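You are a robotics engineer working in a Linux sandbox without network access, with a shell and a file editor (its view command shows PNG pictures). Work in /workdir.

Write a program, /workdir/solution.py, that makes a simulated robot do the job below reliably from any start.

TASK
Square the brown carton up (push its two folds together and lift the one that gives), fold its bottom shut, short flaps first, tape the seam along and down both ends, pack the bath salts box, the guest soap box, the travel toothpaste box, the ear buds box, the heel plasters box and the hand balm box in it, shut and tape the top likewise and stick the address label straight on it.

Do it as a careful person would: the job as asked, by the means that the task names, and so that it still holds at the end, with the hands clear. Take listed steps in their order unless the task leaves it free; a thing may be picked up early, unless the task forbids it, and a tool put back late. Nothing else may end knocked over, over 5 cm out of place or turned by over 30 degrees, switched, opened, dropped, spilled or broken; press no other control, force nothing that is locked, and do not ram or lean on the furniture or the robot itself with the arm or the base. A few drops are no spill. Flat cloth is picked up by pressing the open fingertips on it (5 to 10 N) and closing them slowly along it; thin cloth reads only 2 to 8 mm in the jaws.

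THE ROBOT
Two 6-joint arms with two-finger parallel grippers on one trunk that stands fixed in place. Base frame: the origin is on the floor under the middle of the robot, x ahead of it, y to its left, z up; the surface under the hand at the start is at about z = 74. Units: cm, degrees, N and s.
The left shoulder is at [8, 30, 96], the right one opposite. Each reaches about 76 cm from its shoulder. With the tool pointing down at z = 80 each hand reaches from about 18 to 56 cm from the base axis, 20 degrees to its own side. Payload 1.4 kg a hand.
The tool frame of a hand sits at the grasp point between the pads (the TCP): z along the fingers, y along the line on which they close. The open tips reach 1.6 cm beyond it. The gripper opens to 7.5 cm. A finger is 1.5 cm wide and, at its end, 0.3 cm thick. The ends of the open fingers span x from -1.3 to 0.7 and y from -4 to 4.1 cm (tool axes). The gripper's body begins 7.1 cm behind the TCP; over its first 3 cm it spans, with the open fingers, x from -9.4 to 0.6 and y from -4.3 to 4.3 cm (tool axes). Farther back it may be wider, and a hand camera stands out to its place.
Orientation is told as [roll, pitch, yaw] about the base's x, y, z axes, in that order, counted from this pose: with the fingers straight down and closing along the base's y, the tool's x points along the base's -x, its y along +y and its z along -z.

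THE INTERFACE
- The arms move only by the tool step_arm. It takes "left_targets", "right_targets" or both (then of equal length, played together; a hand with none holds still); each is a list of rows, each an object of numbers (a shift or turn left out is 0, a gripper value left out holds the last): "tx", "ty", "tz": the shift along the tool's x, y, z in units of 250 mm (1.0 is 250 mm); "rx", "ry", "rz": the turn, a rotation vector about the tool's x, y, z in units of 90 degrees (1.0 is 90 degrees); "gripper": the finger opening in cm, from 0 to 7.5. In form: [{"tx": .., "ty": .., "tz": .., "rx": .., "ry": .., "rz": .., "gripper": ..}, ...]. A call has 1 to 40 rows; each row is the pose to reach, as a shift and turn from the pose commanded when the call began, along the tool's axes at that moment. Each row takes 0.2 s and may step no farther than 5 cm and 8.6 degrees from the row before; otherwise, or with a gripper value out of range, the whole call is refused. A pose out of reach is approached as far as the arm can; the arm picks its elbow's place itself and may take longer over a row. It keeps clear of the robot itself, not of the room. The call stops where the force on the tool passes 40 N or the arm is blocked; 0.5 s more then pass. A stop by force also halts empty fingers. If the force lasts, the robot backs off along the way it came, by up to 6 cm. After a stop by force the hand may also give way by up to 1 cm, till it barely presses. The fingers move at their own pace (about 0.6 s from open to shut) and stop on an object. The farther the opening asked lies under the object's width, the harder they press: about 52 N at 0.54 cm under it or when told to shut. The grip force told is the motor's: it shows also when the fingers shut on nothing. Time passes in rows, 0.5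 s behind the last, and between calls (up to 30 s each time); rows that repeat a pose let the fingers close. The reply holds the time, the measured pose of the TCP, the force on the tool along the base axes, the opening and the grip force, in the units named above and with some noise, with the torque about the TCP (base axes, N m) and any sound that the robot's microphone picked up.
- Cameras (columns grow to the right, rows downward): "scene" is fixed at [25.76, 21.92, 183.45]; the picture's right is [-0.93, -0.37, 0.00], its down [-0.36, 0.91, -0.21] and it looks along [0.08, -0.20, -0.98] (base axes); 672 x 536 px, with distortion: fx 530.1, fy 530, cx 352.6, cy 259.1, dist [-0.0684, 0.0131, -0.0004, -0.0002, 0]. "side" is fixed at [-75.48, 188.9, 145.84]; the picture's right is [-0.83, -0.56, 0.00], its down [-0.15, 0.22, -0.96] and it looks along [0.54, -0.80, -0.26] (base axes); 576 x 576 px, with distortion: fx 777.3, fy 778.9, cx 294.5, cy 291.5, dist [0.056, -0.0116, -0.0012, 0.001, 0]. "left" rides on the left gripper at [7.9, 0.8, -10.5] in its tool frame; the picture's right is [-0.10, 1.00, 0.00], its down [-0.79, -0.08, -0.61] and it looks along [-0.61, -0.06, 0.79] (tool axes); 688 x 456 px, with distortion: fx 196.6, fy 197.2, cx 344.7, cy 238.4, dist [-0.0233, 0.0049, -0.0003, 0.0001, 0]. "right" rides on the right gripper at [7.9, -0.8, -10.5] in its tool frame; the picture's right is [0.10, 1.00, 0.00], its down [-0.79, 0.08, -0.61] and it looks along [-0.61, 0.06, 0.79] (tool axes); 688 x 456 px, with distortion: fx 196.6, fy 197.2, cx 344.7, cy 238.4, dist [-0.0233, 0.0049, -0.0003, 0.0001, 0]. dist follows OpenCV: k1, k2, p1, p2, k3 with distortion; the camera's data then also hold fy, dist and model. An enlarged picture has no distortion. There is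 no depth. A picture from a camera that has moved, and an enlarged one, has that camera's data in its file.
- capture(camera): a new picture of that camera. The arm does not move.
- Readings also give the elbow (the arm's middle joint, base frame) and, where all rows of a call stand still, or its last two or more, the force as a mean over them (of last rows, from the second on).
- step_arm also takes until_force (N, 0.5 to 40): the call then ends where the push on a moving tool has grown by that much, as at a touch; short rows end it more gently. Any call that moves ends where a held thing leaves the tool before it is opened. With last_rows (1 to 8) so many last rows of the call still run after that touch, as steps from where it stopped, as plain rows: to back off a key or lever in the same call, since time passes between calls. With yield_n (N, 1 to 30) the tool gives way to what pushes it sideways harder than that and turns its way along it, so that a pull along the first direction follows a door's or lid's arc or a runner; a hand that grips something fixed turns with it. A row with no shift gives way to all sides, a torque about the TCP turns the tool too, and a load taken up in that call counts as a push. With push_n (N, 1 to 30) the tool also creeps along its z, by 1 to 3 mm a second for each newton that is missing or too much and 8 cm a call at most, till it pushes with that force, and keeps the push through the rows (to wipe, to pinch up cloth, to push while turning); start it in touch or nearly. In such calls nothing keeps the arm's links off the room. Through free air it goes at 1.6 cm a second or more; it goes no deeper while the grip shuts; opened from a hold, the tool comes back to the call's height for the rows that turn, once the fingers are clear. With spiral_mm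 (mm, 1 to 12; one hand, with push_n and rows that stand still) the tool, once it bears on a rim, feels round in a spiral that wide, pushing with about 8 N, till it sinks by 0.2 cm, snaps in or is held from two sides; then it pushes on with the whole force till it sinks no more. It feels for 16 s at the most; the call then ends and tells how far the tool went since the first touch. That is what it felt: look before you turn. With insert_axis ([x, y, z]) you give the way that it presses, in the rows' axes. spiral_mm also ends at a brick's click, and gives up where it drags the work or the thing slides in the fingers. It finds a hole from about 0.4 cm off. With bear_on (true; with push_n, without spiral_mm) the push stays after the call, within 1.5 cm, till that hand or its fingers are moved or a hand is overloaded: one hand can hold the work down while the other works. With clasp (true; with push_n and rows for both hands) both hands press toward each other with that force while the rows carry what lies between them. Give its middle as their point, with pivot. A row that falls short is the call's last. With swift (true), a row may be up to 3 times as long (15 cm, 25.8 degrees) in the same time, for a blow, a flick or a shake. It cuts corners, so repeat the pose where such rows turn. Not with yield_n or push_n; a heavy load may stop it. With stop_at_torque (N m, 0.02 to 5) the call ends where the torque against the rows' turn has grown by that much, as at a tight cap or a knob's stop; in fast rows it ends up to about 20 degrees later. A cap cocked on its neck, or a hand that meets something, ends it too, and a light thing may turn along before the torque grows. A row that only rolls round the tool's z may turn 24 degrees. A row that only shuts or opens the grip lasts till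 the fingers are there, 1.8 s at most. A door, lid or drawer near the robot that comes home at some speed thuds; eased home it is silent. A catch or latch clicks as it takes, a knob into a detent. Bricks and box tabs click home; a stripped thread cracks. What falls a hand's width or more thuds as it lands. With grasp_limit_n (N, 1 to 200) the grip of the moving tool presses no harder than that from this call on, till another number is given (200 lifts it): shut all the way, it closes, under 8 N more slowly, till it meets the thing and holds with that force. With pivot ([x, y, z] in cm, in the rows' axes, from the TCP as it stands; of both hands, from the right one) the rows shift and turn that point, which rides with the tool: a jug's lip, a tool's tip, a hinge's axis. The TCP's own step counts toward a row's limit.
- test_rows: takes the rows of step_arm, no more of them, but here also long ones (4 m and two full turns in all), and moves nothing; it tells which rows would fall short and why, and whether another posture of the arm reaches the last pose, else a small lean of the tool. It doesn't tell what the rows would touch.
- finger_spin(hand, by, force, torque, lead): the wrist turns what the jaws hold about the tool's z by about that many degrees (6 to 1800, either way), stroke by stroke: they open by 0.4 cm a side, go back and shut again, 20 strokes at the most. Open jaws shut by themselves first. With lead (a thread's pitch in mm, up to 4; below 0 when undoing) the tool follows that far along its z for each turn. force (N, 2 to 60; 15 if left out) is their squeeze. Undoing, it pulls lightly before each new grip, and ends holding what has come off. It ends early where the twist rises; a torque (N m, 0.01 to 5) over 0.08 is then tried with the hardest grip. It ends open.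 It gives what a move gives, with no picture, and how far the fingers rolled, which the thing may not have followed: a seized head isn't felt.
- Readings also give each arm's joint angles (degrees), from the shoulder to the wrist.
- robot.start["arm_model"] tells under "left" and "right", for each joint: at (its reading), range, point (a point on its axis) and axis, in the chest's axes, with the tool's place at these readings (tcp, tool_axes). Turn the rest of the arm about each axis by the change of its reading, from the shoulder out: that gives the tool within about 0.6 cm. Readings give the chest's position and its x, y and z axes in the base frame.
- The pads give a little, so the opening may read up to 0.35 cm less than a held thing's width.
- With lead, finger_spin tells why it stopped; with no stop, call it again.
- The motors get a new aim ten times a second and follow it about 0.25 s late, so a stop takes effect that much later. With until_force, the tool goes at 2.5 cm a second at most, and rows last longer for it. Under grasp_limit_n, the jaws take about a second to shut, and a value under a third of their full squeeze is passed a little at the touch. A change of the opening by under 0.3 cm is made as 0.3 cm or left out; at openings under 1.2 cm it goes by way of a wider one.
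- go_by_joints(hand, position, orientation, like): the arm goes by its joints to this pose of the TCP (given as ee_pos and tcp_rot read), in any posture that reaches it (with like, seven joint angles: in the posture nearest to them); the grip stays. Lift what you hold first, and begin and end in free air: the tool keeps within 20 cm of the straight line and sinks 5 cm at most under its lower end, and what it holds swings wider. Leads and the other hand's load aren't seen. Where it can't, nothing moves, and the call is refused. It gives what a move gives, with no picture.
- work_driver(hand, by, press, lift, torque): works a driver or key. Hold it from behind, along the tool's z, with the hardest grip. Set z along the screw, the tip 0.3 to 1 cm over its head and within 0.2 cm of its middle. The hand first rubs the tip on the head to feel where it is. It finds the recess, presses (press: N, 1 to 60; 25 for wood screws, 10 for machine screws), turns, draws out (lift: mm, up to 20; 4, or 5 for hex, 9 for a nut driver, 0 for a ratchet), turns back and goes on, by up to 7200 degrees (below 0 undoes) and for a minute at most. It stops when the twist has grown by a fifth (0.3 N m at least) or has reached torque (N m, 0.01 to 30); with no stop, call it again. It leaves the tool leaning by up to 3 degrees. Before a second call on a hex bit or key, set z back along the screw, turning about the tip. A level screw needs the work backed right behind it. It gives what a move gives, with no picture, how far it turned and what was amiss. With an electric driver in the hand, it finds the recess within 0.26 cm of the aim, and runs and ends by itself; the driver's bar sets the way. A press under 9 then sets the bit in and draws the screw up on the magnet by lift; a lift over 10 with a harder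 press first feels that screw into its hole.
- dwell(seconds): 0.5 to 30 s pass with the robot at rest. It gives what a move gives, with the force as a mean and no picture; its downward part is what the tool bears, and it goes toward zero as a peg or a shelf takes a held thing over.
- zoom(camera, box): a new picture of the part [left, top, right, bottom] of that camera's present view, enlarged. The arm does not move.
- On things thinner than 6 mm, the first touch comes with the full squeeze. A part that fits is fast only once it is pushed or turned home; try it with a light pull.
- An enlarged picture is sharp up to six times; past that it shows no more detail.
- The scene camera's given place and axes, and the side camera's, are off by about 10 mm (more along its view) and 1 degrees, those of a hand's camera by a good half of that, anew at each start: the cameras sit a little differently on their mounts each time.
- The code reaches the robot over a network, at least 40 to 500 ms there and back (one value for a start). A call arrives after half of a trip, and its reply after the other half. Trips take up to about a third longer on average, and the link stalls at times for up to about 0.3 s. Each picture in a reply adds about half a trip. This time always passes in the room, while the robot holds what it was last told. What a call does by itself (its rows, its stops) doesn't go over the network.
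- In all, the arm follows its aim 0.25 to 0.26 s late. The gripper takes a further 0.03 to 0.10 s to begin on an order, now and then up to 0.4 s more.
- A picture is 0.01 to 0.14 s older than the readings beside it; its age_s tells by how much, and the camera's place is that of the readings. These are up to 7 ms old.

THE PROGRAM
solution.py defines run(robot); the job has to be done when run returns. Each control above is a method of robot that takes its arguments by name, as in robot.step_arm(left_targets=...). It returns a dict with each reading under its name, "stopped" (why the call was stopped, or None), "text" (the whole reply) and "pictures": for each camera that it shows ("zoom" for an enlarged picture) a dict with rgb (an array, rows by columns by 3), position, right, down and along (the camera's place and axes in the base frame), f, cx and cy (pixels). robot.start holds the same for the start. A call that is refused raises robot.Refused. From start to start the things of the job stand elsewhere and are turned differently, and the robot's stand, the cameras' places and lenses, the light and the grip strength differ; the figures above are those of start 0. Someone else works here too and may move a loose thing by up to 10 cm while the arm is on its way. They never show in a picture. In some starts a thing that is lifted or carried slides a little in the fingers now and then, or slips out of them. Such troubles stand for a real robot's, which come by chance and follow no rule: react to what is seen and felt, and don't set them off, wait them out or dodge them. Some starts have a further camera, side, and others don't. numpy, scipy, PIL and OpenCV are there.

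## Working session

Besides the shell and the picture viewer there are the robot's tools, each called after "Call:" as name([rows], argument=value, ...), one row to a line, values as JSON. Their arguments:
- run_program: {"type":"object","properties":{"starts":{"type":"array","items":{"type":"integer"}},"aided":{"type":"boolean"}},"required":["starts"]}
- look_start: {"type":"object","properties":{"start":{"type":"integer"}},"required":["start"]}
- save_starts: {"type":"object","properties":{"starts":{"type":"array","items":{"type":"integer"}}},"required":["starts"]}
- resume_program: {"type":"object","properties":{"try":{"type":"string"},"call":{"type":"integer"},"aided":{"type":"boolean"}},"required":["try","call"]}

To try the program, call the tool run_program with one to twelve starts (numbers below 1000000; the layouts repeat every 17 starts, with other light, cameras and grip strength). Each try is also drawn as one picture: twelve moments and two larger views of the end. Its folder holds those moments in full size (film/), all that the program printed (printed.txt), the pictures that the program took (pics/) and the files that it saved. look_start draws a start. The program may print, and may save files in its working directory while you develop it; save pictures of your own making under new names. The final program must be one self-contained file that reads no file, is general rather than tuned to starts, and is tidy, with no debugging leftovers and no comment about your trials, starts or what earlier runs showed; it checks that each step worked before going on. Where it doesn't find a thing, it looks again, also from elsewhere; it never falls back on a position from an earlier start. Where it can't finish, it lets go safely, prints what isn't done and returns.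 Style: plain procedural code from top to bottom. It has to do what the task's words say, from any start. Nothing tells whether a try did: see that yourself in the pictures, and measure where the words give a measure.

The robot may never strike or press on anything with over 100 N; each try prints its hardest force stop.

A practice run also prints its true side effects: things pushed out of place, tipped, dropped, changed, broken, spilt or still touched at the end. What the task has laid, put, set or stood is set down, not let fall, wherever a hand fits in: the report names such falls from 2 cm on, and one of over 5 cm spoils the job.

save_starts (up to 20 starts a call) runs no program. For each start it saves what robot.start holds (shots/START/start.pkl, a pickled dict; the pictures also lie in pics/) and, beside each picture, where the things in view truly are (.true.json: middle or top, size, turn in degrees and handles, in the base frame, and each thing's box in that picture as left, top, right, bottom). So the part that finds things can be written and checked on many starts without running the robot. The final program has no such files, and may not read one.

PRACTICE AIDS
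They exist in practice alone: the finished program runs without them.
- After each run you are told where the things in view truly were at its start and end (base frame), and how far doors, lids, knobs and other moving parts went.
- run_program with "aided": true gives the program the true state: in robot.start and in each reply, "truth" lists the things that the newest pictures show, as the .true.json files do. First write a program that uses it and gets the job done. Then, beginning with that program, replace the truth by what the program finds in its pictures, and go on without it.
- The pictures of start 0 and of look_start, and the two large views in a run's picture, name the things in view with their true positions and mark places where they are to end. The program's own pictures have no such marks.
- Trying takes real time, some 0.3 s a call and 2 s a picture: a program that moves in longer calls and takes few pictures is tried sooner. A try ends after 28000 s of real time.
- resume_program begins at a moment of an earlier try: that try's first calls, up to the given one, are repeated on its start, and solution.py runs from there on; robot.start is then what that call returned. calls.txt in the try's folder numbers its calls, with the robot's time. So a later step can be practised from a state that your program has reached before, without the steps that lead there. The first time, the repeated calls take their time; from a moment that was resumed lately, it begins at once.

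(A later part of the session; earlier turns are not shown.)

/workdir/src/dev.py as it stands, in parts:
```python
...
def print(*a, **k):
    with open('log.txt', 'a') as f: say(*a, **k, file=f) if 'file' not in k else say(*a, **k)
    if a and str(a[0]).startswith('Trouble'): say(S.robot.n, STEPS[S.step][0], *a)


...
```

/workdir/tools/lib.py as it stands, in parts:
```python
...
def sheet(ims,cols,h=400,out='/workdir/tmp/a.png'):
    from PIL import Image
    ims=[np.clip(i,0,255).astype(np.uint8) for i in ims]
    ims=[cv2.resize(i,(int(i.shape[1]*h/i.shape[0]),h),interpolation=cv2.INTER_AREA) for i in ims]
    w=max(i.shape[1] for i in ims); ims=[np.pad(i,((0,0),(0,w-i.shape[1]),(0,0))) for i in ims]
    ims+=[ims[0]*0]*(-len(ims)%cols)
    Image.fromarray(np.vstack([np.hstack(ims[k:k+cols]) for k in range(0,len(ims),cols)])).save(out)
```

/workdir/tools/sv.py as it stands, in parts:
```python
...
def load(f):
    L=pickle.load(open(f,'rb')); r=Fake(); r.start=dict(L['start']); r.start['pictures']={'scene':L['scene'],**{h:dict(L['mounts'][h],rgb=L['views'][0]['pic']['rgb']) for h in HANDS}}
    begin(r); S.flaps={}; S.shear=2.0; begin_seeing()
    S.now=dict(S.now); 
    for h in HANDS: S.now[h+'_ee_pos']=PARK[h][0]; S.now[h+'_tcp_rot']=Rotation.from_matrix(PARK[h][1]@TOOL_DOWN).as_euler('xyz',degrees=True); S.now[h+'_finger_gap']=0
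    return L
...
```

```bash
cd /workdir && sed -n 922,932p runs/110_start17/calls.txt; ls runs/110_start17/pics | tail -5; ls runs/110_start17/pics | grep "^09[23]" ; ls runs/110_start17/; cat runs/110_start17/printed.txt | tail -30 | cut -c1-400; ls shots/17 shots/17/pics
```

```text
922 2566.2 s step_arm
923 2572.6 s step_arm
924 2577.3 s step_arm
925 2577.8 s zoom
926 2578.5 s zoom
927 2581.5 s step_arm
928 2582.7 s step_arm
929 2584.1 s step_arm
930 2586.0 s dwell
931 2588.6 s step_arm
932 2595.6 s step_arm
986_zoom.png
990_zoom.json
990_zoom.png
991_zoom.json
991_zoom.png
092_zoom.json
092_zoom.png
calls.txt
ck_01.pkl
ck_02.pkl
ck_03.pkl
ck_04.pkl
ck_05.pkl
ck_06.pkl
ck_07.pkl
ck_08.pkl
ck_09.pkl
ck_10.pkl
ck_11.pkl
ck_12.pkl
ck_13.pkl
ck_14.pkl
ck_15.pkl
ck_16.pkl
ck_17.pkl
ck_18.pkl
ck_19.pkl
ck_end.pkl
film
film.png
log.txt
pics
printed.txt
rec_0065_relocate.pkl
rec_0069_relocate.pkl
rec_0081_relocate.pkl
rec_0084_relocate.pkl
rec_0099_relocate.pkl
rec_0102_relocate.pkl
rec_0117_relocate.pkl
rec_0120_relocate.pkl
rec_0137_relocate.pkl
rec_0141_track.pkl
rec_0150_track.pkl
rec_0168_track.pkl
rec_0172_relocate.pkl
rec_0186_relocate.pkl
rec_0189_relocate.pkl
rec_0204_relocate.pkl
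rec_0212_track.pkl
rec_0230_track.pkl
rec_0239_track.pkl
rec_0251_track.pkl
rec_0257_track.pkl
rec_0267_track.pkl
rec_0274_track.pkl
rec_0285_track.pkl
rec_0292_track.pkl
rec_0323_track.pkl
rec_0338_track.pkl
rec_0344_track.pkl
rec_0354_track.pkl
rec_0361_track.pkl
rec_0394_track.pkl
rec_0396_relocate.pkl
rec_0400_relocate.pkl
rec_0407_hand.pkl
rec_0409_track.pkl
rec_0446_track.pkl
rec_0487_track.pkl
rec_0492_track.pkl
rec_0502_track.pkl
rec_0508_track.pkl
rec_0518_track.pkl
rec_0521_relocate.pkl
rec_0535_relocate.pkl
rec_0545_hand.pkl
rec_0552_track.pkl
rec_0555_packed.pkl
rec_0557_relocate.pkl
rec_0572_relocate.pkl
rec_0581_hand.pkl
rec_0589_track.pkl
rec_0592_packed.pkl
rec_0595_relocate.pkl
rec_0609_relocate.pkl
rec_0619_hand.pkl
rec_0626_track.pkl
rec_0629_packed.pkl
rec_0631_relocate.pkl
rec_0646_relocate.pkl
rec_0655_hand.pkl
rec_0662_track.pkl
rec_0665_packed.pkl
rec_0671_relocate.pkl
rec_0687_relocate.pkl
rec_0697_hand.pkl
rec_0705_track.pkl
rec_0708_packed.pkl
rec_0711_relocate.pkl
rec_0726_relocate.pkl
rec_0736_hand.pkl
rec_0744_track.pkl
rec_0747_packed.pkl
rec_0754_track.pkl
rec_0785_track.pkl
rec_0800_track.pkl
rec_0806_track.pkl
rec_0816_track.pkl
rec_0823_track.pkl
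rec_0856_track.pkl
rec_0858_relocate.pkl
rec_0862_relocate.pkl
rec_0869_hand.pkl
rec_0871_track.pkl
rec_0908_track.pkl
rec_0921_relocate.pkl
rec_0926_relocate.pkl
rec_0938_track.pkl
rec_0990_track.pkl
rec_1040_track.pkl
rec_1090_track.pkl
rec_1140_track.pkl
s_0451_endleft.png
s_0457_endright.png
s_0912_endleft.png
s_0917_endright.png
solution.py
929 stick the label on Trouble: a move was stopped
982 stick the label on Trouble: the label is nowhere to be seen
1032 stick the label on Trouble: the label is nowhere to be seen
1082 stick the label on Trouble: the label is nowhere to be seen
1132 stick the label on Trouble: the label is nowhere to be seen
GAVE UP stick the label on
shots/17:
pics
start.pkl

shots/17/pics:
000_left.json
000_left.png
000_left.true.json
000_right.json
000_right.png
000_right.true.json
000_scene.json
000_scene.png
000_scene.true.json
000_side.json
000_side.png
000_side.true.json
```

```bash
cd /workdir && ls runs/110_start17/pics | sort -n | awk -F_ '{print $1}' | uniq | tr '\n' ' ' | cut -c1-1200; python3 - <<'E'
import json
for t in json.load(open('/workdir/shots/17/pics/000_scene.true.json')):
    if isinstance(t,dict) and ('label' in t.get('name','') or 'feeder' in t.get('name','')): print(t)
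E
```

```text
000 006 011 017 022 026 030 035 040 045 052 058 063 067 070 075 079 084 087 091 092 105 106 108 109 110 111 114 125 126 127 128 129 130 131 135 146 147 148 149 150 151 155 166 168 169 170 171 172 173 174 175 180 182 183 201 202 203 204 205 206 207 208 211 221 222 223 224 225 226 229 239 240 241 242 247 248 249 267 268 269 270 271 276 277 278 289 290 291 296 297 298 306 307 308 314 315 316 325 327 328 333 334 335 366 367 368 382 383 384 388 389 390 399 400 401 406 407 408 441 442 443 444 445 448 449 455 456 457 458 495 496 497 498 503 509 539 540 541 544 545 546 554 555 556 560 561 562 571 572 573 574 575 576 579 588 589 590 594 600 601 606 607 608 609 610 611 612 613 616 626 627 628 631 637 638 644 645 646 647 648 649 650 651 652 655 664 665 666 671 676 677 682 683 684 685 686 687 688 689 692 702 703 704 708 713 714 719 720 721 722 723 724 725 726 727 728 729 730 734 744 745 746 750 755 756 763 764 765 766 767 768 769 770 771 775 784 785 786 790 795 796 803 804 805 806 807 808 813 814 815 844 845 846 860 861 862 866 867 868 876 877 878 883 884 885 917 918 919 920 921 924 925 931 932 933 934 971 972 973 974 977 982 985 986 990 991 1001 1002 1003 1004 1005 1006 1007 1008 1009 1011 10
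```

```bash
cd /workdir && cat tools/lib.py | head -40; cat tools/tr.py | head -40
```

```text
import os
os.chdir('/workdir')
_src=''.join(open(f'src/{p}.py').read() for p in open('src/ORDER').read().split())+open('src/dev.py').read()
exec(compile(_src,'lib','exec'))
S.flaw={h:np.zeros(18) for h in HANDS}; S.goal,S.load,S.carried,S.pose,S.blocks,S.flaps,S.held,S.grip=({} for _ in range(8))

def sheet(ims,cols,h=400,out='/workdir/tmp/a.png'):
    from PIL import Image
    ims=[np.clip(i,0,255).astype(np.uint8) for i in ims]
    ims=[cv2.resize(i,(int(i.shape[1]*h/i.shape[0]),h),interpolation=cv2.INTER_AREA) for i in ims]
    w=max(i.shape[1] for i in ims); ims=[np.pad(i,((0,0),(0,w-i.shape[1]),(0,0))) for i in ims]
    ims+=[ims[0]*0]*(-len(ims)%cols)
    Image.fromarray(np.vstack([np.hstack(ims[k:k+cols]) for k in range(0,len(ims),cols)])).save(out)
"""offline replay of recorded carton tracks"""
exec(open('/workdir/tools/lib.py').read())
import glob,sys,copy
def load_rec(f):
    global views_of
    L=pickle.load(open(f,'rb')); S.__dict__.update(copy.deepcopy(L['prior'])); S.robot=None
    V=[]
    for r in L['rec'][:3]:
        S.now=r['now']; V.append(_make_view(r['camera'],dict(r['pic'],rgb=cv2.imdecode(r['pic']['rgb'],1))))
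    views_of=lambda name:V
    return L,V,carton_truth(L['truth'])
```

```bash
cd /workdir && python3 - <<'E'
exec(open('tools/lib.py').read())
import glob,json
ims=[np.array(Image.open(f).convert('RGB')) for n in (924,925,931,932) for f in glob.glob(f'runs/110_start17/pics/{n}_*.png')]
ims+=[np.array(Image.open(f).convert('RGB')) for f in sorted(glob.glob('runs/110_start17/film/*'))[-3:-1]]
sheet(ims,3,380)
d=json.load(open('shots/17/pics/000_scene.true.json'))
print(type(d)); 
for t in (d if isinstance(d,list) else d.get('things',d.values())):
    if 'label' in str(t) or 'feeder' in str(t): print(str(t)[:500])
E
sed -n 1,12p runs/110_start17/calls.txt | head -3; sed -n 920,940p runs/110_start17/calls.txt | tr '\n' ';'
```

```text
1 2.0 s step_arm
2 7.2 s step_arm
3 14.3 s step_arm
920 2563.2 s zoom;921 2563.9 s zoom;922 2566.2 s step_arm;923 2572.6 s step_arm;924 2577.3 s step_arm;925 2577.8 s zoom;926 2578.5 s zoom;927 2581.5 s step_arm;928 2582.7 s step_arm;929 2584.1 s step_arm;930 2586.0 s dwell;931 2588.6 s step_arm;932 2595.6 s step_arm;933 2600.1 s step_arm;934 2601.3 s go_by_joints;935 2602.5 s step_arm;936 2602.9 s zoom;937 2603.7 s zoom;938 2604.3 s zoom;939 2605.2 s capture;940 2605.9 s zoom;
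```

View /workdir/tmp/a.png

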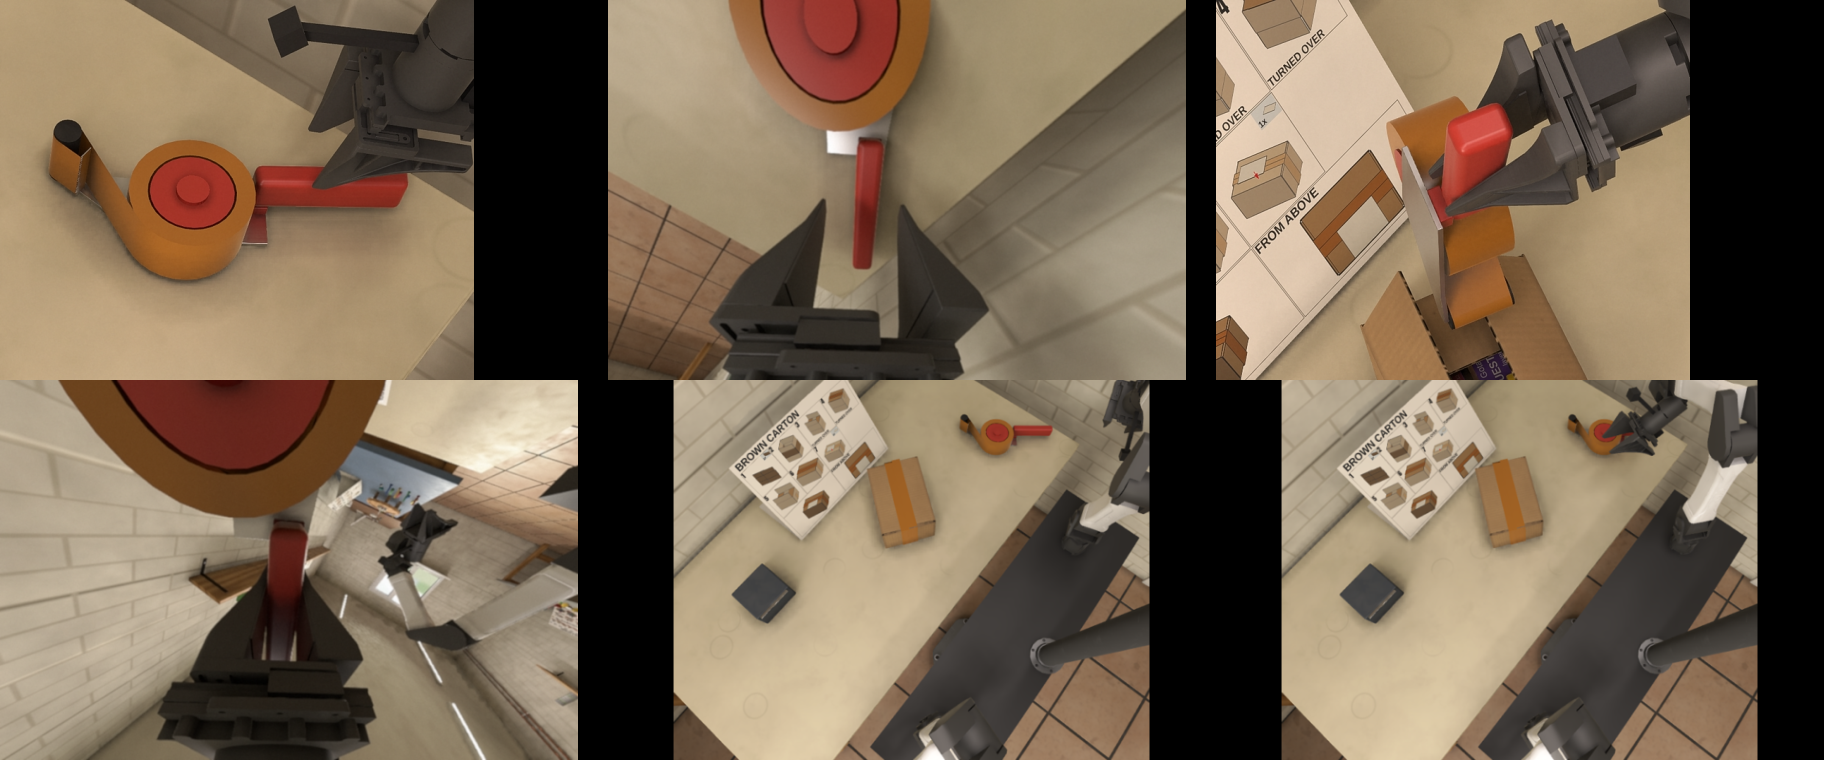

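```bash
cd /workdir && sed -n 1,10p runs/110_start22/log.txt | cut -c1-330; sed -n 66,80p runs/110_start20/log.txt | cut -c1-260; cat src/plan.py
```

```text
64 ca91 le80 gu69 la96 he86 tr75 gu91 ba89 ha88 ea82
bath  -0.2,0.4,1|carto -0.2,0.3,0|ear b 0.0,0.1,-0|guest -0.1,0.3,0|gun 5.0,-2.0,92|hand  0.1,0.2,-0|heel  -0.2,0.5,1|label -0.1,0.3,0|trave -0.0,0.3,0
DONE find the things cpu 17 == checkpoint 01 at call 64 t=203.7
69 SEEN  moved 5.2
73 SEEN gun 0.2,0.2,1 moved 0.0
76 first_good 32 2.2
76 gun to [ 46.  -55.   76.9] 45.0
85 SEEN gun -0.1,0.2,-1 moved 0.2
DONE lay the tape gun ready cpu 1 == checkpoint 02 at call 85 t=257.8
88 SEEN guest -0.3,0.2,0 moved 0.2
DONE fold the short bottom flaps cpu 9 == checkpoint 07 at call 253 t=604.0
253 first_good 1 2.2
253 slide left 9.6 (hd -65 lean 54 q [ 8. 17.  8.]) (hd -26 lean 54 q [ 19. -22. -22.])
259 TRACK true [43.6 -4.6 86.6] hd -65 up [-0. -0. -1.] th 87 bb=-2 fb=-2 lb=98 lt=1 rb=98 | prior (-0.0,0.2,-0.0) hd -0.3 sh 0  | seen (0.0,0.2,-0.0) hd -0.4 sh 0  0.78
262 carried th=87.4 bb=-2 lb=92 rb=92 [46.2, -13.9, 86.7] -27.0 90
269 TRACK true [50.  -7.2 86.6] hd -27 up [-0.  0. -1.] th 87 lb=92 rb=92 | prior (0.0,0.2,-0.0) hd 0.6 sh 0 lb+5 rb+7 | seen (0.0,0.1,-0.0) hd 0.1 sh -0 lb+5 rb+7 0.87
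269 break long 2.3 (hd -27 lean 54 q [11. -6. -9.]) (hd -27 lean 54 q [  6. -13. -15.]) (hd 16 lean 33 q [42.  1. 44.]) (hd 16 lean 33 q [33.  4. 49.]) (hd 63 lean 60 q [  3. -48. -45.])
284 TRACK true [50.  -7.2 86.6] hd -27 up [-0. -0. -1.] th 87 bb=-2 lb=92 rb=92 | prior (0.0,0.1,-0.0) hd 0.0 sh -0 lb+5 rb+7 | seen (0.8,0.1,-0.0) hd -0.3 sh 3 lb+5 rb+7 0.56
284 TROUBLE Trouble('the carton has moved') @ fold_long_flaps:2719 > break_long_flaps:1667 > stayed:1344 > require:191  th=None  [46.2, -13.9, 86.6] -27.0 90
Trouble: the carton has moved
290 TRACK true [50.  -7.2 86.6] hd -27 up [-0.  0. -1.] th 87 lb=92 rb=92 | prior (0.8,0.1,-0.0) hd -0.3 sh 3 lb+5 rb+7 | seen (-0.0,0.1,-0.0) hd 0.0 sh -1 lb+5 rb+7 0.8
291 first_good 1 2.2
291 break long 2.2 (hd -27 lean 54 q [12. -6. -9.]) (hd -27 lean 54 q [  6. -13. -15.]) (hd 16 lean 33 q [42.  1. 44.]) (hd 16 lean 33 q [33.  4. 49.]) (hd 63 lean 60 q [  2. -48. -45.])
306 TRACK true [50.  -7.2 86.6] hd -27 up [-0. -0. -1.] th 87 bb=-2 lb=92 rb=92 | prior (-0.0,0.1,-0.0) hd -0.0 sh -1 lb+5 rb+7 | seen (0.7,-0.1,-0.0) hd 0.5 sh 3 lb+5 rb+7 0.54
306 TROUBLE Trouble('the carton has moved') @ fold_long_flaps:2719 > break_long_flaps:1667 > stayed:1344 > require:191  th=None  [46.2, -13.9, 86.6] -27.0 90


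# ---------------------------------------------------------------- planning

PARK = {hand: (vec(15, 58 * SIDE[hand], 100), aim(70 * SIDE[hand], 30)) for hand in HANDS}
WATCH = np.array([40.0, 10, 112, 70, 47, -87])
JOINT_SWEEP = np.array([1.0, 1.0, 0.8, 0.45, 0.35, 0.25])


def orientations():
    """Tool axes spread evenly over all that do not point upward."""
    rings = [(heading, lean) for lean in range(0, 85, 12)
             for heading in np.linspace(0, 360, 1 + int(30 * cos_sin(lean)[1]), endpoint=False)]
    return np.array([aim(heading, lean, heading + np.arange(0, 360, 15.0)) for heading, lean in rings]).reshape(-1, 3, 3)


ORIENTATIONS = orientations()


def room(*without):
    """The blocks of everything that stands about, but for the things named."""
    return [TABLE_TOP, STAND, MAST] + [one for name, blocks in S.blocks.items() if name not in without for one in blocks]


def riding(hand, opening=None):
    """The balls of a hand and of what it carries, in its own frame."""
    return np.vstack([hand_balls(gap(hand) if opening is None else opening), S.carried.get(hand, np.zeros((0, 4)))])


def arm_now(hand):
    return body_balls(hand, where(hand), riding(hand))


def margin(hand, pose, local, blocks, neighbour=None):
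    """How much room poses leave: to the joints' ends (a cm for six degrees), to blocks and to other balls."""
    result = np.array(slack(hand, pose) / 6)
    fine = result > 0
    if fine.any():
        balls = body_balls(hand, [np.broadcast_to(pose[0], fine.shape + (3,))[fine],
                                  np.broadcast_to(pose[1], fine.shape + (3, 3))[fine]], local)
        free = clearance(balls, blocks)
        if neighbour is not None:
            free = np.minimum(free, apart(balls, neighbour) - 1.0)
        result[fine] = np.minimum(result[fine], free)
    return np.where(fine, result, result - 5)


def smoothest(hand, stages):
    """From options (poses and their margins) for each stage of a move, the series that has room and turns least."""
    cost, last, trail = None, None, []
    for poses, margins in stages:
        own = np.maximum(2.0 - margins, 0) ** 2 + 20 * np.maximum(0.3 - margins, 0)
        kept = np.argsort(own)[:1500]
        q = joints_at(hand, pick(poses, kept))[:, 3:] / 30
        before = None
        if last is None:
            cost = own[kept]
        else:
            way = (q * q).sum(1)[:, None] + (last * last).sum(1) - 2 * q @ last.T
            total = cost + way + way ** 2
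            before = total.argmin(1)
            cost = total.min(1) + own[kept]
        trail.append((kept, before))
        last = q
    k, chosen = cost.argmin(), []
    for kept, before in reversed(trail):
        chosen.insert(0, kept[k])
        k = None if before is None else before[k]
    return [pick(poses, k) for (poses, _), k in zip(stages, chosen)], min(m[k] for (_, m), k in zip(stages, chosen))


def route(a, b, clear):
    """Joint angles that lead from a to b through free air: two trees of ways grow till they meet."""
    def span(p, q):
        return abs((q - p) * JOINT_SWEEP).sum(-1)

    def steps(p, q, size=2.5):
        return np.linspace(p, q, 2 + int(span(p, q) / size))[1:]

    def grow(tree, q):
        way = tree[np.argmin(span(np.array([way[-1] for way in tree]), q))]
        line = steps(way[-1], q)
        free = np.argmin(np.r_[clear(line), False])
        if free:
            tree.append(way + [line[-1 if free == len(line) else free * 2 // 3]])
        return free == len(line)

    def shortened(way):
        points, corners = [q for pair in zip(way, way[1:]) for q in steps(*pair, 12.0)], way[:1]
        while points:
            k = next((k for k in range(len(points) - 1, 0, -1) if clear(steps(corners[-1], points[k])).all()), 0)
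            corners, points = corners + [points[k]], points[k + 1:]
        return corners

    rng, trees = np.random.default_rng(0), [[[a]], [[b]]]
    for k in range(500):
        own, opposite = trees[k % 2], trees[1 - k % 2]
        if grow(own, opposite[-1][-1]):
            return shortened(shortened(trees[1][-1] + trees[0][-1][-2::-1])[::-1])[1:]
        samples = own[rng.integers(len(own))][-1] + rng.normal(0, rng.choice((4, 10, 22)), (12, 6)) / np.sqrt(JOINT_SWEEP)
        samples = np.clip(samples, JOINT_LOW + 4, JOINT_HIGH - 4)
        for q in samples[clear(samples)][:2]:
            grow(own, q)
    return []


def go(hand, pose, without=()):
    """Go to a pose by the joints, keeping clear of the room and of the other arm."""
    require(slack(hand, pose) > -2, "a place is out of reach")
    blocks, local = room(*without), riding(hand)
    neighbour = arm_now(other(hand))
    ends = np.array([joints_at(hand, aimed(hand)), joints_at(hand, pose)])

    def distance(q):
        poses = pose_at(hand, q)
        balls = body_balls(hand, poses, local)
        return np.where(slack(hand, poses) > -3, np.minimum(clearance(balls, blocks), apart(balls, neighbour) - 1.0), -99)

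    def clear(q):
        near_ends = at_ends + 0.15 * abs((q[:, None] - ends) * JOINT_SWEEP).sum(-1)
        return distance(q) >= np.minimum(wanted, near_ends.min(1))

    at_ends = distance(ends) - 0.3
    for wanted in (2.0, 1.3, 0.7, 0.1):
        corners = [ends[0]] + route(*ends, clear)
        if corners[1:]:
            break
    require(corners[1:], "the arm finds no free way")
    path = [pose_at(hand, q) for a, b in zip(corners, corners[1:]) for q in np.linspace(a, b, 2 + int(abs(b - a).max() / 4))[1:]]
    move(**{hand: path[:-1] + [pose]}, step=4.0, swing=7.5)
    if hand in S.unsure:
        reset_aim(hand)


def park(*hands):
    for hand in hands:
        go(hand, PARK[hand])


def posture(hand, q):
    """A hand's pose at joint angles that are told for the left arm."""
    return forward(hand, q * np.where(np.isin(range(6), (0, 4, 5)), SIDE[hand], 1))


def stand_by(*hands):
    """Wait beside the work, with the hand's camera on it."""
    for hand in hands:
        go(hand, posture(hand, WATCH))


def lift(by, *hands, step=2.0):
    move(**{hand: [shifted(aimed(hand)[:2], by)] for hand in hands}, step=step)


def backed_off(pose, by=4.5):
    return pose[0] - by * pose[1][..., 2], pose[1]


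def way_out(hand, pose, local, blocks, way, far_enough):
    """Poses that take a hand out of a tight place, each where it has most room."""
    rng, path = np.random.default_rng(0), [pose[:2]]
    shifts, spins = np.cross(rng.normal(0, 0.45, (300, 3)), way), rng.normal(0, 0.055, (300, 3))
    while not far_enough(path[-1]) and len(path) < 30:
        options = path[-1][0] + 1.2 * way + shifts, from_rotvec(spins) @ path[-1][1]
        margins = margin(hand, options, local, blocks, arm_now(other(hand)))
        path.append(pick(options, np.argmax(np.minimum(margins, 2.5) - 0.1 * norm(shifts) - norm(spins))))
    return path


def draw_back(hand):
    """Take a hand away from whatever it may touch."""
    start, local, blocks = where(hand), riding(hand), room()

    def free(pose):
        return norm(pose[0] - start[0]) > 3 and clearance(moved(local, pose), blocks) > 2.5

    paths = [way_out(hand, start, local, blocks, unit(up * Z - start[1][:, 2]), free)[:14] for up in (0.1, 1.0, 10.0)]
    best = max(paths, key=lambda path: sum(min(margin(hand, pose, local, blocks), 2.0) - 2.2 for pose in path))
    move(**{hand: list(itertools.takewhile(lambda pose: slack(hand, pose) > -3, best))}, step=1.2)


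def first_good(options, judge, enough=1.5):
    """The first option whose margin is enough, or else the one with the best."""
    judged = []
    for option in options:
        judged.append((judge(option), option))
        if judged[-1][0] >= enough:
            break
    dbg('first_good', len(judged), max(one[0] for one in judged))
    return max(judged, key=lambda one: one[0])[1]
```

```bash
cd /workdir && cat src/see.py; sed -n '/^_track/,$p' src/dev.py | head -5; sed -n 93,175p src/dev.py | cut -c1-200
```

```text
# ---------------------------------------------------------------- pictures

# Colours against the table's: log red/green, log green/blue, log brightness, and the spreads of hue and of brightness.
PALETTE = [("table", 0.0, 0.01, -0.08, 0.04, 0.2), ("table", 0.02, 0.05, -0.5, 0.05, 0.25), ("floor", 0.24, 0.0, -0.45, 0.06, 0.4),
           ("dark", -0.07, -0.18, -1.3, 0.09, 0.4), ("white", -0.05, -0.12, 0.15, 0.04, 0.2),
           ("brown", 0.16, 0.17, -0.4, 0.05, 0.3), ("brown", 0.24, 0.28, -1.1, 0.07, 0.4), ("tape", 0.45, 0.65, -0.7, 0.13, 0.4),
           ("red", 1.1, -0.12, -1.4, 0.2, 0.5), ("pink", 0.58, -0.22, -0.75, 0.12, 0.45), ("purple", 0.23, -0.66, -0.85, 0.12, 0.45),
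           ("blue", -0.5, -0.55, -0.75, 0.13, 0.45), ("yellow", 0.14, 1.0, -0.3, 0.16, 0.4), ("green", -0.28, 0.22, -0.45, 0.12, 0.45)]
COARSE = 170
PIXEL_ERROR, EDGE_ERROR = 1.2, 0.15


def told_pose(picture):
    return np.array(picture["position"], float), axes_of(*(unit(np.array(picture[key], float)) for key in ("right", "down", "along")))


def lens_of(picture):
    return np.array([[picture["f"], 0, picture["cx"]], [0, picture.get("fy", picture["f"]), picture["cy"]], [0, 0, 1]], float)


def begin_seeing():
    """Note where the cameras are told to sit: the scene camera in the room, the others on their hands."""
    S.wide = {camera: S.robot.start["pictures"][camera] for camera in ("scene",) + HANDS}
    S.mount = {camera: told_pose(picture) for camera, picture in S.wide.items()}
    S.mount.update({hand: compose(invert(read_pose(hand)), S.mount[hand]) for hand in HANDS})
    S.flaw["scene"], S.white, S.former = np.zeros(6), {}, {}


def true_mount(camera, change=0.0):
    flaw = (S.flaw[camera] + change)[0 if camera == "scene" else 6:]
    return compose(S.mount[camera], (flaw[:3], from_rotvec(np.radians(flaw[3:6]))))


def camera_pose(camera, q, change=0.0):
    mount = true_mount(camera, change)
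    return mount if camera == "scene" else compose(pose_at(camera, q, S.flaw[camera] + change), mount)


def view_pose(view, changes={}):
    flaw = (S.flaw[view.camera] + changes.get(view.camera, 0.0)).tobytes()
    if view.placed[0] != flaw:
        view.placed = flaw, camera_pose(view.camera, view.q, changes.get(view.camera, 0.0))
    return view.placed[1]


def project(lens, pose, points):
    """Pixel places and depths of points."""
    seen = (points - pose[0]) @ pose[1]
    depth = np.maximum(seen[..., 2], 1.0)
    return seen[..., :2] / depth[..., None] * lens.diagonal()[:2] + lens[:2, 2], depth


def rays(lens, pose, pixels):
    return unit(vec(pixels[..., 0], pixels[..., 1], 1) @ np.linalg.inv(lens).T @ pose[1].T)


def hues(logs):
    return vec(logs[..., 0] - logs[..., 1], logs[..., 1] - logs[..., 2], logs[..., 1])


def behind_arms(eye, directions):
    """Which of these rays the robot's arms stop."""
    balls = np.vstack([body_balls(hand, where(hand), hand_balls(gap(hand))) for hand in HANDS])
    distance = norm(balls[:, :3] - eye)
    balls, distance = balls[distance > 6.5], distance[distance > 6.5]
    cone = np.sqrt(1 - np.minimum((balls[:, 3] + 0.3 + 0.015 * distance) / distance, 0.95) ** 2)
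    return (directions @ unit(balls[:, :3] - eye).T > cone).any(-1)


def table_colour(colours, guess):
    """The commonest colour near a guess, or the guess if there is little of it."""
    colour = np.median(colours[colours[:, 1] > np.median(colours[:, 1])], 0) if guess is None else guess
    for _ in range(5):
        weights = np.exp(-((hues(colours - colour) / (0.04, 0.04, 0.3)) ** 2).sum(1) / 2) + 1e-9
        if weights.sum() < 100:
            break
        colour = np.average(colours, 0, weights)
    return colour


def make_view(camera, picture):
    """A picture made ready for fitting: its edges, and coarse maps of its colours and of what the arms leave free."""
    rgb, lens = picture["rgb"], lens_of(picture)
    if "dist" in picture:
        rgb = cv2.undistort(rgb, lens, np.array(picture["dist"], float))
    q = None if camera == "scene" else inverse(camera, *compose(told_pose(picture), invert(S.mount[camera])))
    view = SimpleNamespace(camera=camera, q=q, placed=[None], shares={}, lens=lens, rgb=cv2.GaussianBlur(rgb.astype(np.float32), (0, 0), 0.6) + 8)
    scale = COARSE / max(rgb.shape[:2])
    small = cv2.resize(np.log(view.rgb), None, fx=scale, fy=scale, interpolation=cv2.INTER_AREA)
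    view.coarse = np.array([[scale, 0, scale / 2 - 0.5], [0, scale, scale / 2 - 0.5], [0, 0, 1]]) @ lens
    pose = view_pose(view)
    view.rays = rays(view.coarse, pose, vec(*np.indices(small.shape[:2])[::-1]))
    view.free = ~behind_arms(pose[0], view.rays)
    spots = pose[0] + view.rays * (TABLE - pose[0][2]) / np.minimum(view.rays[..., 2:], -0.01)
    on_table = view.free & (abs(spots[..., :2] - (48, 0)) < (14, 60)).all(-1)
    if "dist" in picture:
        S.white[camera] = table_colour(small[on_table], S.white.get(camera, S.white.get("scene")))
    entries = np.array([entry[1:] for entry in PALETTE])
    spreads = entries[:, (3, 3, 4)]
    cost = (((hues(small - S.white[camera])[..., None, :] - entries[:, :3]) / spreads) ** 2).sum(-1) / 2 + np.log(spreads).sum(1)
    odds = np.exp(cost.min(-1, keepdims=True) - cost)
    view.colours = (odds / odds.sum(-1, keepdims=True)).astype(np.float32)
    return view


def shoot(camera, around=None):
    """A list with the camera's view, enlarged round some points if these are given; empty if they lie outside it."""
    if around is None:
        return [make_view(camera, S.robot.capture(camera=camera)["pictures"][camera])]
    q = None if camera == "scene" else inverse(camera, *read_pose(camera))
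    pixels, depth = project(lens_of(S.wide[camera]), camera_pose(camera, q), around)
    size = np.array(S.wide[camera]["rgb"].shape[1::-1])
    middle, half = (pixels.min(0) + pixels.max(0)) / 2, np.maximum(np.ptp(pixels, axis=0) / 2, size / 12)
    low, high = np.clip([middle - half, middle + half], 0, size).astype(int)
    if (high - low).min() < 30 or depth.max() < 5:
        return []
    return [make_view(camera, S.robot.zoom(camera=camera, box=[*map(int, low), *map(int, high)])["pictures"]["zoom"])]


def share_of(view, colours):
    """For each coarse pixel, how sure it is to have one of these colours."""
    if colours not in view.shares:
        view.shares[colours] = view.colours @ np.array([entry[0] in colours for entry in PALETTE], np.float32)
    return view.shares[colours]


# ---------------------------------------------------------------- fitting things to pictures
# A thing is a list of parts, each a block or the cylinder within one. A change of a thing holds a shift and a turn
# in the room's axes, and for the carton also changes of its shear and of its eight flaps; a camera's adds to its flaw.

FLAPS = tuple((face, end) for end in ENDS for face in SHORT_FACES + LONG_FACES)


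@functools.lru_cache(64)
def carton_shape(shear, angles):
    return [one for blocks in carton_parts(dict(zip(FLAPS, angles)), shear).values() for one in blocks]


def changed(name, change):
    """A thing's pose after a change, and the carton's shear and flaps."""
    change = np.r_[change, np.zeros(15)][:15]
    pose = S.pose[name][0] + change[:3], from_rotvec(np.radians(change[3:6])) @ S.pose[name][1]
    folds = S.shear + change[6], tuple(S.flaps.get(flap, 0.0) + more for flap, more in zip(FLAPS, change[7:]))
    return (on_table(pose, carton_shape(*folds)) if name == "carton" else pose, *folds)


def parts_of(name, changes={}):
    """Places, axes and half sizes of a thing's parts."""
    pose, *folds = changed(name, changes.get(name, 0.0))
    places, axes, halves = map(np.array, zip(*(carton_shape(*folds) if name == "carton" else THINGS[name].parts)))
    return (*compose(pose, (places, axes)), halves)


@functools.cache
def wireframe(name):
    """The corners of a thing's parts, and points along their edges with the edge's way and its two faces' normals."""
    corners, samples = [], []
    for k, (_, _, half) in enumerate(THINGS[name].parts):
        sides = 24 if k in THINGS[name].round else 4
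        normals = toward(np.arange(sides) * 360 / sides)
        ring = toward((np.arange(sides) + 0.5) * 360 / sides) / cos_sin(180 / sides)[0] * half
        corners += [(k, *(corner + z * Z)) for corner in ring for z in (-half[2], half[2])]
        edges = [(ring[i - 1] + up * half, ring[i] + up * half, normals[i], up) for i in range(sides) for up in (Z, -Z)]
        edges += [(ring[i - 1] - Z * half, ring[i - 1] + Z * half, normals[i - 1], normals[i]) for i in range(sides)]
        for a, b, first, second in edges:
            count = round(norm(b - a) / 1.0)
            samples += [(k, *(a + (b - a) * (i + 1) / (count + 1)), *unit(b - a), *first, *second) for i in range(count)]
    corners, samples = np.array(corners), np.array(samples)
    return (corners[:, 0].astype(int), corners[:, 1:]), (samples[:, 0].astype(int), *samples[:, 1:].reshape(-1, 4, 3).swapaxes(0, 1))


def corners_of(name, changes={}):
    part, points = wireframe(name)[0]
    return point_of(pick(parts_of(name, changes), part), points)


def silhouette(view, name, corners, changes={}):
    """A coarse mask of a thing, its area with what lies outside the view, and its pixels to a cm."""
    (pixels, depth), part = project(view.coarse, view_pose(view, changes), corners), wireframe(name)[0][0]
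    mask, pixels = np.zeros(view.free.shape, np.uint8), (pixels * 8).astype(np.int32)
    for k in range(part[-1] + 1) if depth.max() > 3 else ():
        cv2.fillConvexPoly(mask, cv2.convexHull(pixels[part == k]), 1, shift=3)
    return mask, cv2.contourArea(cv2.convexHull(pixels)) / 64, view.coarse[0, 0] / depth.mean()


def likeness(views, name, changes={}):
    """For each view, how well a thing's colours fill its outline and end there, and how much of the outline is in sight."""
    corners, results = corners_of(name, changes), []
    for view in views:
        mask, whole, scale = silhouette(view, name, corners, changes)
        width = 2 * max(1, round(min(1.5 * scale, 8))) + 1
        share = share_of(view, THINGS[name].colours)
        inside, ring = share[(mask > 0) & view.free], share[(cv2.dilate(mask, np.ones((width, width), np.uint8)) > mask) & view.free]
        in_sight = min(1.0, len(inside) / (whole + 1)) * min(1.0, whole / 150)
        results.append((inside.mean() - ring.mean(), in_sight) if len(inside) and len(ring) else (0, 0))
    return np.array(results).T


def outline_score(views, names, changes={}):
    return sum((quality - 0.2) @ in_sight for quality, in_sight in (likeness(views, name, changes) for name in names))


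def accept(changes):
    for name, change in changes.items():
        if name in S.flaw:
            S.flaw[name] = S.flaw[name] + change
            continue
        pose, shear, angles = changed(name, change)
        if name == "carton":
            S.shear, S.flaps = shear, dict(zip(FLAPS, angles))
        note(name, pose)


def climb(score, name, steps, rounds=3):
    """Change a thing or camera by ever smaller steps, one number at a time, as long as that raises a score."""
    change = np.zeros(len(steps))
    best = score({name: change})
    for moves in [np.diag(steps)[np.nonzero(steps)] / 2 ** k for k in range(rounds)]:
        for _ in range(8):
            before = best
            for trial in (*moves, *-moves):
                value = score({name: change + trial})
                if value > best:
                    best, change = value, change + trial
            if best == before:
                break
    accept({name: change})
    return best


def obstructed(eye, points, blocks):
    """For each point and block, whether the block lies in the way from the eye to the point."""
    places, axes, halves = blocks
    start = apply(transposed(axes), eye - places)
    way = np.einsum("nj,mjk->nmk", points - eye, axes)
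    way[abs(way) < 1e-9] = 1e-9
    ends = (np.array([-1, 1])[:, None, None, None] * (halves + 0.06) - start) / way
    enter, leave = ends.min(0).max(-1), ends.max(0).min(-1)
    return (enter < leave) & (enter < 1) & (leave > 0)


def edge_points(name, changes={}):
    part, points = wireframe(name)[1][:2]
    return point_of(pick(parts_of(name, changes), part), points)


def edge_profiles(view, name, changes, reach, others):
    """For the points in sight on the outlines of a thing's parts: their numbers, the places across the edge that are
    looked at, the change of colour at each, the edge's normal and the pixels to a cm."""
    pose, parts = view_pose(view, changes), parts_of(name, changes)
    part, points, *directions = wireframe(name)[1]
    points = point_of(pick(parts, part), points)
    way, first, second = (apply(parts[1][part], direction) for direction in directions)
    sight = points - pose[0]
    pixels, depth = project(view.lens, pose, points)
    size = np.array(view.rgb.shape[1::-1])
    faces = np.sum([(normal * sight).sum(1) < 0 for normal in (first, second)], 0)
    shown = (faces == 1) | (faces == 2) & (name in BOX_SIZES)
    k = np.nonzero(shown & (depth > 4) & (abs(pixels - size / 2) < size / 2 - 4).all(1))[0]
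    column, row = (pixels[k] / size * view.free.shape[::-1]).astype(int).T
    k = k[view.free[row, column]]
    hidden = obstructed(pose[0], points[k], [np.concatenate(pair) for pair in zip(parts, others)])
    hidden[np.arange(len(k)), part[k]] = False
    k = k[~hidden.any(1)]
    along = unit(project(view.lens, pose, points[k] + 0.05 * way[k])[0] - pixels[k] + 1e-9)
    normal, scale = along[:, ::-1] * (-1, 1), view.lens[0, 0] / depth[k]
    line = pixels[k, None] + (np.maximum(reach * scale, 3.0)[:, None] * np.linspace(-1, 1, 25))[..., None] * normal[:, None]
    strip = (line + np.array([-0.25, 0, 0.25])[:, None, None, None] * (scale[:, None] * along)[:, None]).astype(np.float32)
    colours = sum(cv2.remap(view.rgb, places, None, cv2.INTER_LINEAR, borderMode=cv2.BORDER_REPLICATE) for places in strip) if len(k) else np.ones((0, 25, 3))
    slope = ndimage.gaussian_filter1d(colours / colours.mean(1, keepdims=True), 1.2, axis=1, order=1, mode="nearest")
    return k, line, norm(hues(slope) * (6.0, 4.5, 1.5)), normal, scale


def others_than(name):
    """The blocks that may hide a thing."""
    blocks = [STAND, MAST] + [one for key, blocks in S.blocks.items() for one in blocks if key != name and not (name == "carton" and key in CARTON_PARTS)]
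    return [np.array(part) for part in zip(*blocks)]


def edge_matches(view, name, changes, reach, others):
    """Where the picture has an edge near each point in sight: its number, the edge's place and normal, and its pixels to a cm."""
    k, line, contrast, normal, scale = edge_profiles(view, name, changes, reach, others)
    peaks = (contrast >= np.roll(contrast, 1, 1)) & (contrast >= np.roll(contrast, -1, 1)) & (contrast > 0.03)
    best = (peaks * contrast / (contrast + 0.15) * (1 - 0.7 * np.linspace(-1, 1, 25) ** 2))[:, 1:-1].argmax(1) + 1
    rows = np.arange(len(k))
    before, at, after = (contrast[rows, best + i] for i in (-1, 0, 1))
    finer = np.clip(0.5 * (before - after) / np.minimum(before - 2 * at + after, -1e-9), -0.5, 0.5)
    found = line[rows, best] + finer[:, None] * (line[:, 1] - line[:, 0])
    return (*pick((k, found, normal, scale), peaks[rows, best]), len(k))


def snap_to_edges(views, names, spreads, reaches=(1.2, 0.8, 0.5, 0.35, 0.35)):
    """Fit the edges of things to those in the views. Spreads tell how far each number of a thing or camera may be off.

    Gives for each thing the share of its edges in sight that were found in their places."""
    changes = {name: np.zeros(len(spread)) for name, spread in spreads.items()}
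    unknowns = [(name, k) for name, spread in spreads.items() for k in np.nonzero(spread)[0]]
    others = {name: others_than(name) for name in names}

    def misses(changes):
        points = {name: edge_points(name, changes) for name in names}
        poses = [view_pose(view, changes) for view in views]
        return np.concatenate([((project(views[i].lens, poses[i], points[name][k])[0] - found) * normal).sum(1) / scale
                               for (i, name), (k, found, normal, scale, _) in matches.items()])

    for reach in reaches:
        matches = {(i, name): edge_matches(view, name, changes, reach, others[name]) for i, view in enumerate(views) for name in names}
        errors = np.concatenate([np.hypot(EDGE_ERROR, PIXEL_ERROR / match[3]) for match in matches.values()])
        miss = misses(changes)
        slopes = np.array([misses({**changes, name: changes[name] + 0.01 * (np.arange(len(changes[name])) == k)}) - miss for name, k in unknowns]).T / 0.01
        firmness = np.array([spreads[name][k] ** -2.0 for name, k in unknowns])
        pull = firmness * [changes[name][k] + (S.flaw[name][k] if name in S.flaw else 0) for name, k in unknowns]
        step = np.zeros(len(unknowns))
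        for _ in range(4):
            weights = 1 / (errors ** 2 * (1 + ((miss + slopes @ step) / np.maximum(reach / 4, errors / 2.5)) ** 2))
            step = -np.linalg.solve(slopes.T * weights @ slopes + np.diag(firmness), slopes.T * weights @ miss + pull)
        for (name, k), more in zip(unknowns, step):
            changes[name][k] += more
    owner = np.concatenate([[name] * len(match[0]) for (_, name), match in matches.items()])
    fine = abs(misses(changes)) < 1.2 * errors
    accept(changes)
    return {name: fine[owner == name].sum() / (10 + sum(match[-1] for key, match in matches.items() if key[1] == name)) for name in names}
_track, _relocate, _look_in_hand = track, relocate, look_in_hand


def track(*flaps, **k):
    if not hasattr(S.robot, 'union'): return _track(*flaps, **k)
    ims = [cv2.resize(i, (int(i.shape[1] * 480 / i.shape[0]), 480), interpolation=cv2.INTER_AREA) for i in ims]
    Image.fromarray(np.hstack(ims)).save(f"s_{name}.png")


def dev_cams(robot):
    S.cams = {k: dict({a: b for a, b in p.items() if a != "rgb"}, shape=p["rgb"].shape[:2]) for k, p in robot.start["pictures"].items() if k in ("scene", "side")}


def close_up(name, hand, point, size):
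    """Enlarged hand camera picture round a point."""
    c = S.robot.capture(camera=hand)["pictures"][hand]
    u = project_dev(c, point)[0]
    w = size / np.linalg.norm(np.array(point) - c["position"]) * c["f"] / 2
    H, W = c["rgb"].shape[:2]
    box = [int(max(0, u[0] - w)), int(max(0, u[1] - w * 0.75)), int(min(W, u[0] + w)), int(min(H, u[1] + w * 0.75))]
    try:
        z = S.robot.zoom(camera=hand, box=box)["pictures"]["zoom"]
    except Exception as e:
        print("zoom failed", box, e); z = c
    Image.fromarray(z["rgb"]).save(f"s_{name}.png")
    return z


def theta(T):
    for k, t in T.items():
        if k.endswith("left wall") or k.endswith("right wall"): return t["now"]
        if k.endswith("back wall"): return round(180 - t["now"], 1)


def desc(hand, P):
    z = P[1][:, 2]
    return f"(hd {heading_of(z):.0f} lean {np.degrees(np.arccos(-z[2])):.0f} q {joints_at(hand, P)[3:].round(0)})"


def peek(name, hand, eye, target, size):
    """dev: hand camera close-up from a place"""
    cam = vec(7.9, 0.8 * SIDE[hand], -10.5)
    R = ORIENTATIONS[ORIENTATIONS @ unit(vec(0.05, 0, 1)) @ unit(target - eye) > 0.96]
    poses = eye - R @ cam, R
    m = margin(hand, poses, riding(hand), room(), body_balls(other(hand), where(other(hand)), riding(other(hand))))
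    k = m.argmax(); print('peek', name, m[k].round(1))
    if m[k] > 0.3:
        go(hand, pick(poses, k)); close_up(name, hand, target, size)


NAMES = {'brown carton': 'carton', 'red tape gun': 'gun', 'address label': 'label', 'packing leaflet': 'leaflet'}


def errors(T=None, only=None):
    out = []
    for k, t in (T or S.robot.truth).items():
        n = NAMES.get(k, k)
        if n not in THINGS or only and n not in only: continue
        if n not in S.pose: out.append(n[:5] + ' MISSING'); continue
        p, R = S.pose[n]
        if n == 'carton': p = point_of((p, R), wall_frame('front', S.shear)[0])
        e = p - t['centre']; out.append(f"{n[:5]} {e[0]:.1f},{e[1]:.1f},{wrap(heading_of(R[:,0])-t['yaw'],180 if 'box' in n else 360):.0f}")
    return '|'.join(sorted(out))


_make_view = make_view
REC = []


def make_view(camera, picture):
    """dev: keep every picture for offline work"""
    if REC is not None and hasattr(S.robot, 'n'):
        REC.append(dict(camera=camera, n=S.robot.n, pic=dict(picture, rgb=cv2.imencode('.png', picture['rgb'])[1]), now={k: v for k, v in S.now.items() if k not in ('pictures', 'truth', 'text')}))
    return _make_view(camera, picture)


def force(hand):
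    return np.array(S.now[hand + "_ft_force"], float)


def dbg(*a):
    if not getattr(S, 'quiet', 0) and a != (None,):
        print(getattr(getattr(S, 'robot', None), 'n', ''), *[round(float(x), 1) if isinstance(x, (float, np.floating)) or isinstance(x, np.ndarray) and x.ndim == 0 else x.round(1) if isinstance(x, np.


CHEAT = set()
```

```bash
cd /workdir && export OMP_NUM_THREADS=1 OPENBLAS_NUM_THREADS=1; ls runs/110_start20/rec_0[23]* | tr '\n' ' '; grep -n -A22 "^def track" src/dev.py | cut -c1-260; python3 - <<'E'
exec(open('tools/tr.py').read())
L=pickle.load(open('runs/110_start20/rec_0284_track.pkl','rb'))
print([(r['camera'],r['n']) for r in L['rec']])
sheet([cv2.imdecode(r['pic']['rgb'],1) for r in L['rec']][:12],4,300)
E
```

```text
runs/110_start20/rec_0200_track.pkl runs/110_start20/rec_0207_track.pkl runs/110_start20/rec_0238_track.pkl runs/110_start20/rec_0253_track.pkl runs/110_start20/rec_0259_track.pkl runs/110_start20/rec_0269_track.pkl runs/110_start20/rec_0284_track.pkl runs/110_start20/rec_0290_track.pkl runs/110_start20/rec_0306_track.pkl runs/110_start20/rec_0312_track.pkl runs/110_start20/rec_0328_track.pkl runs/110_start20/rec_0334_track.pkl runs/110_start20/rec_0350_track.pkl runs/110_start20/rec_0356_track.pkl runs/110_start20/rec_0372_track.pkl runs/110_start20/rec_0378_track.pkl 223:def track(*flaps, **k):
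224-    if not hasattr(S.robot, 'union'): return _track(*flaps, **k)
225-    S.robot.union = {}; REC.clear(); prior = state_copy(); result = None
226-    try:
227-        result = _track(*flaps, **k)
228-    except Trouble:
229-        if 'carton' not in CHEAT: raise
230-    finally:
231-        true = carton_truth(S.robot.union)
232-        dump('track', prior=prior, flaps=flaps)
233-    if true:
234-        (O, R), th, fa = true
235-        print(f"{S.robot.n} TRACK true {O.round(1)} hd {heading_of(R[:, 0]):.0f} up {R[2].round(2)} th {th:.0f} {flap_text(S.robot.union)} | prior {carton_error(true, prior['pose'].get('carton'), prior['shear'], prior['flaps'])} | seen {carton_error(true)}
236-        if 'carton' in CHEAT:
237-            S.flaps.update(fa); note_carton((O, R), th)
238-    else:
239-        print(S.robot.n, 'TRACK no truth', result, fl())
240-    return result
241-
242-
243-def relocate(name):
244-    if name == 'carton' or not hasattr(S.robot, 'union'): return _relocate(name)
245-    S.robot.union = {}; REC.clear(); prior = state_copy()
```

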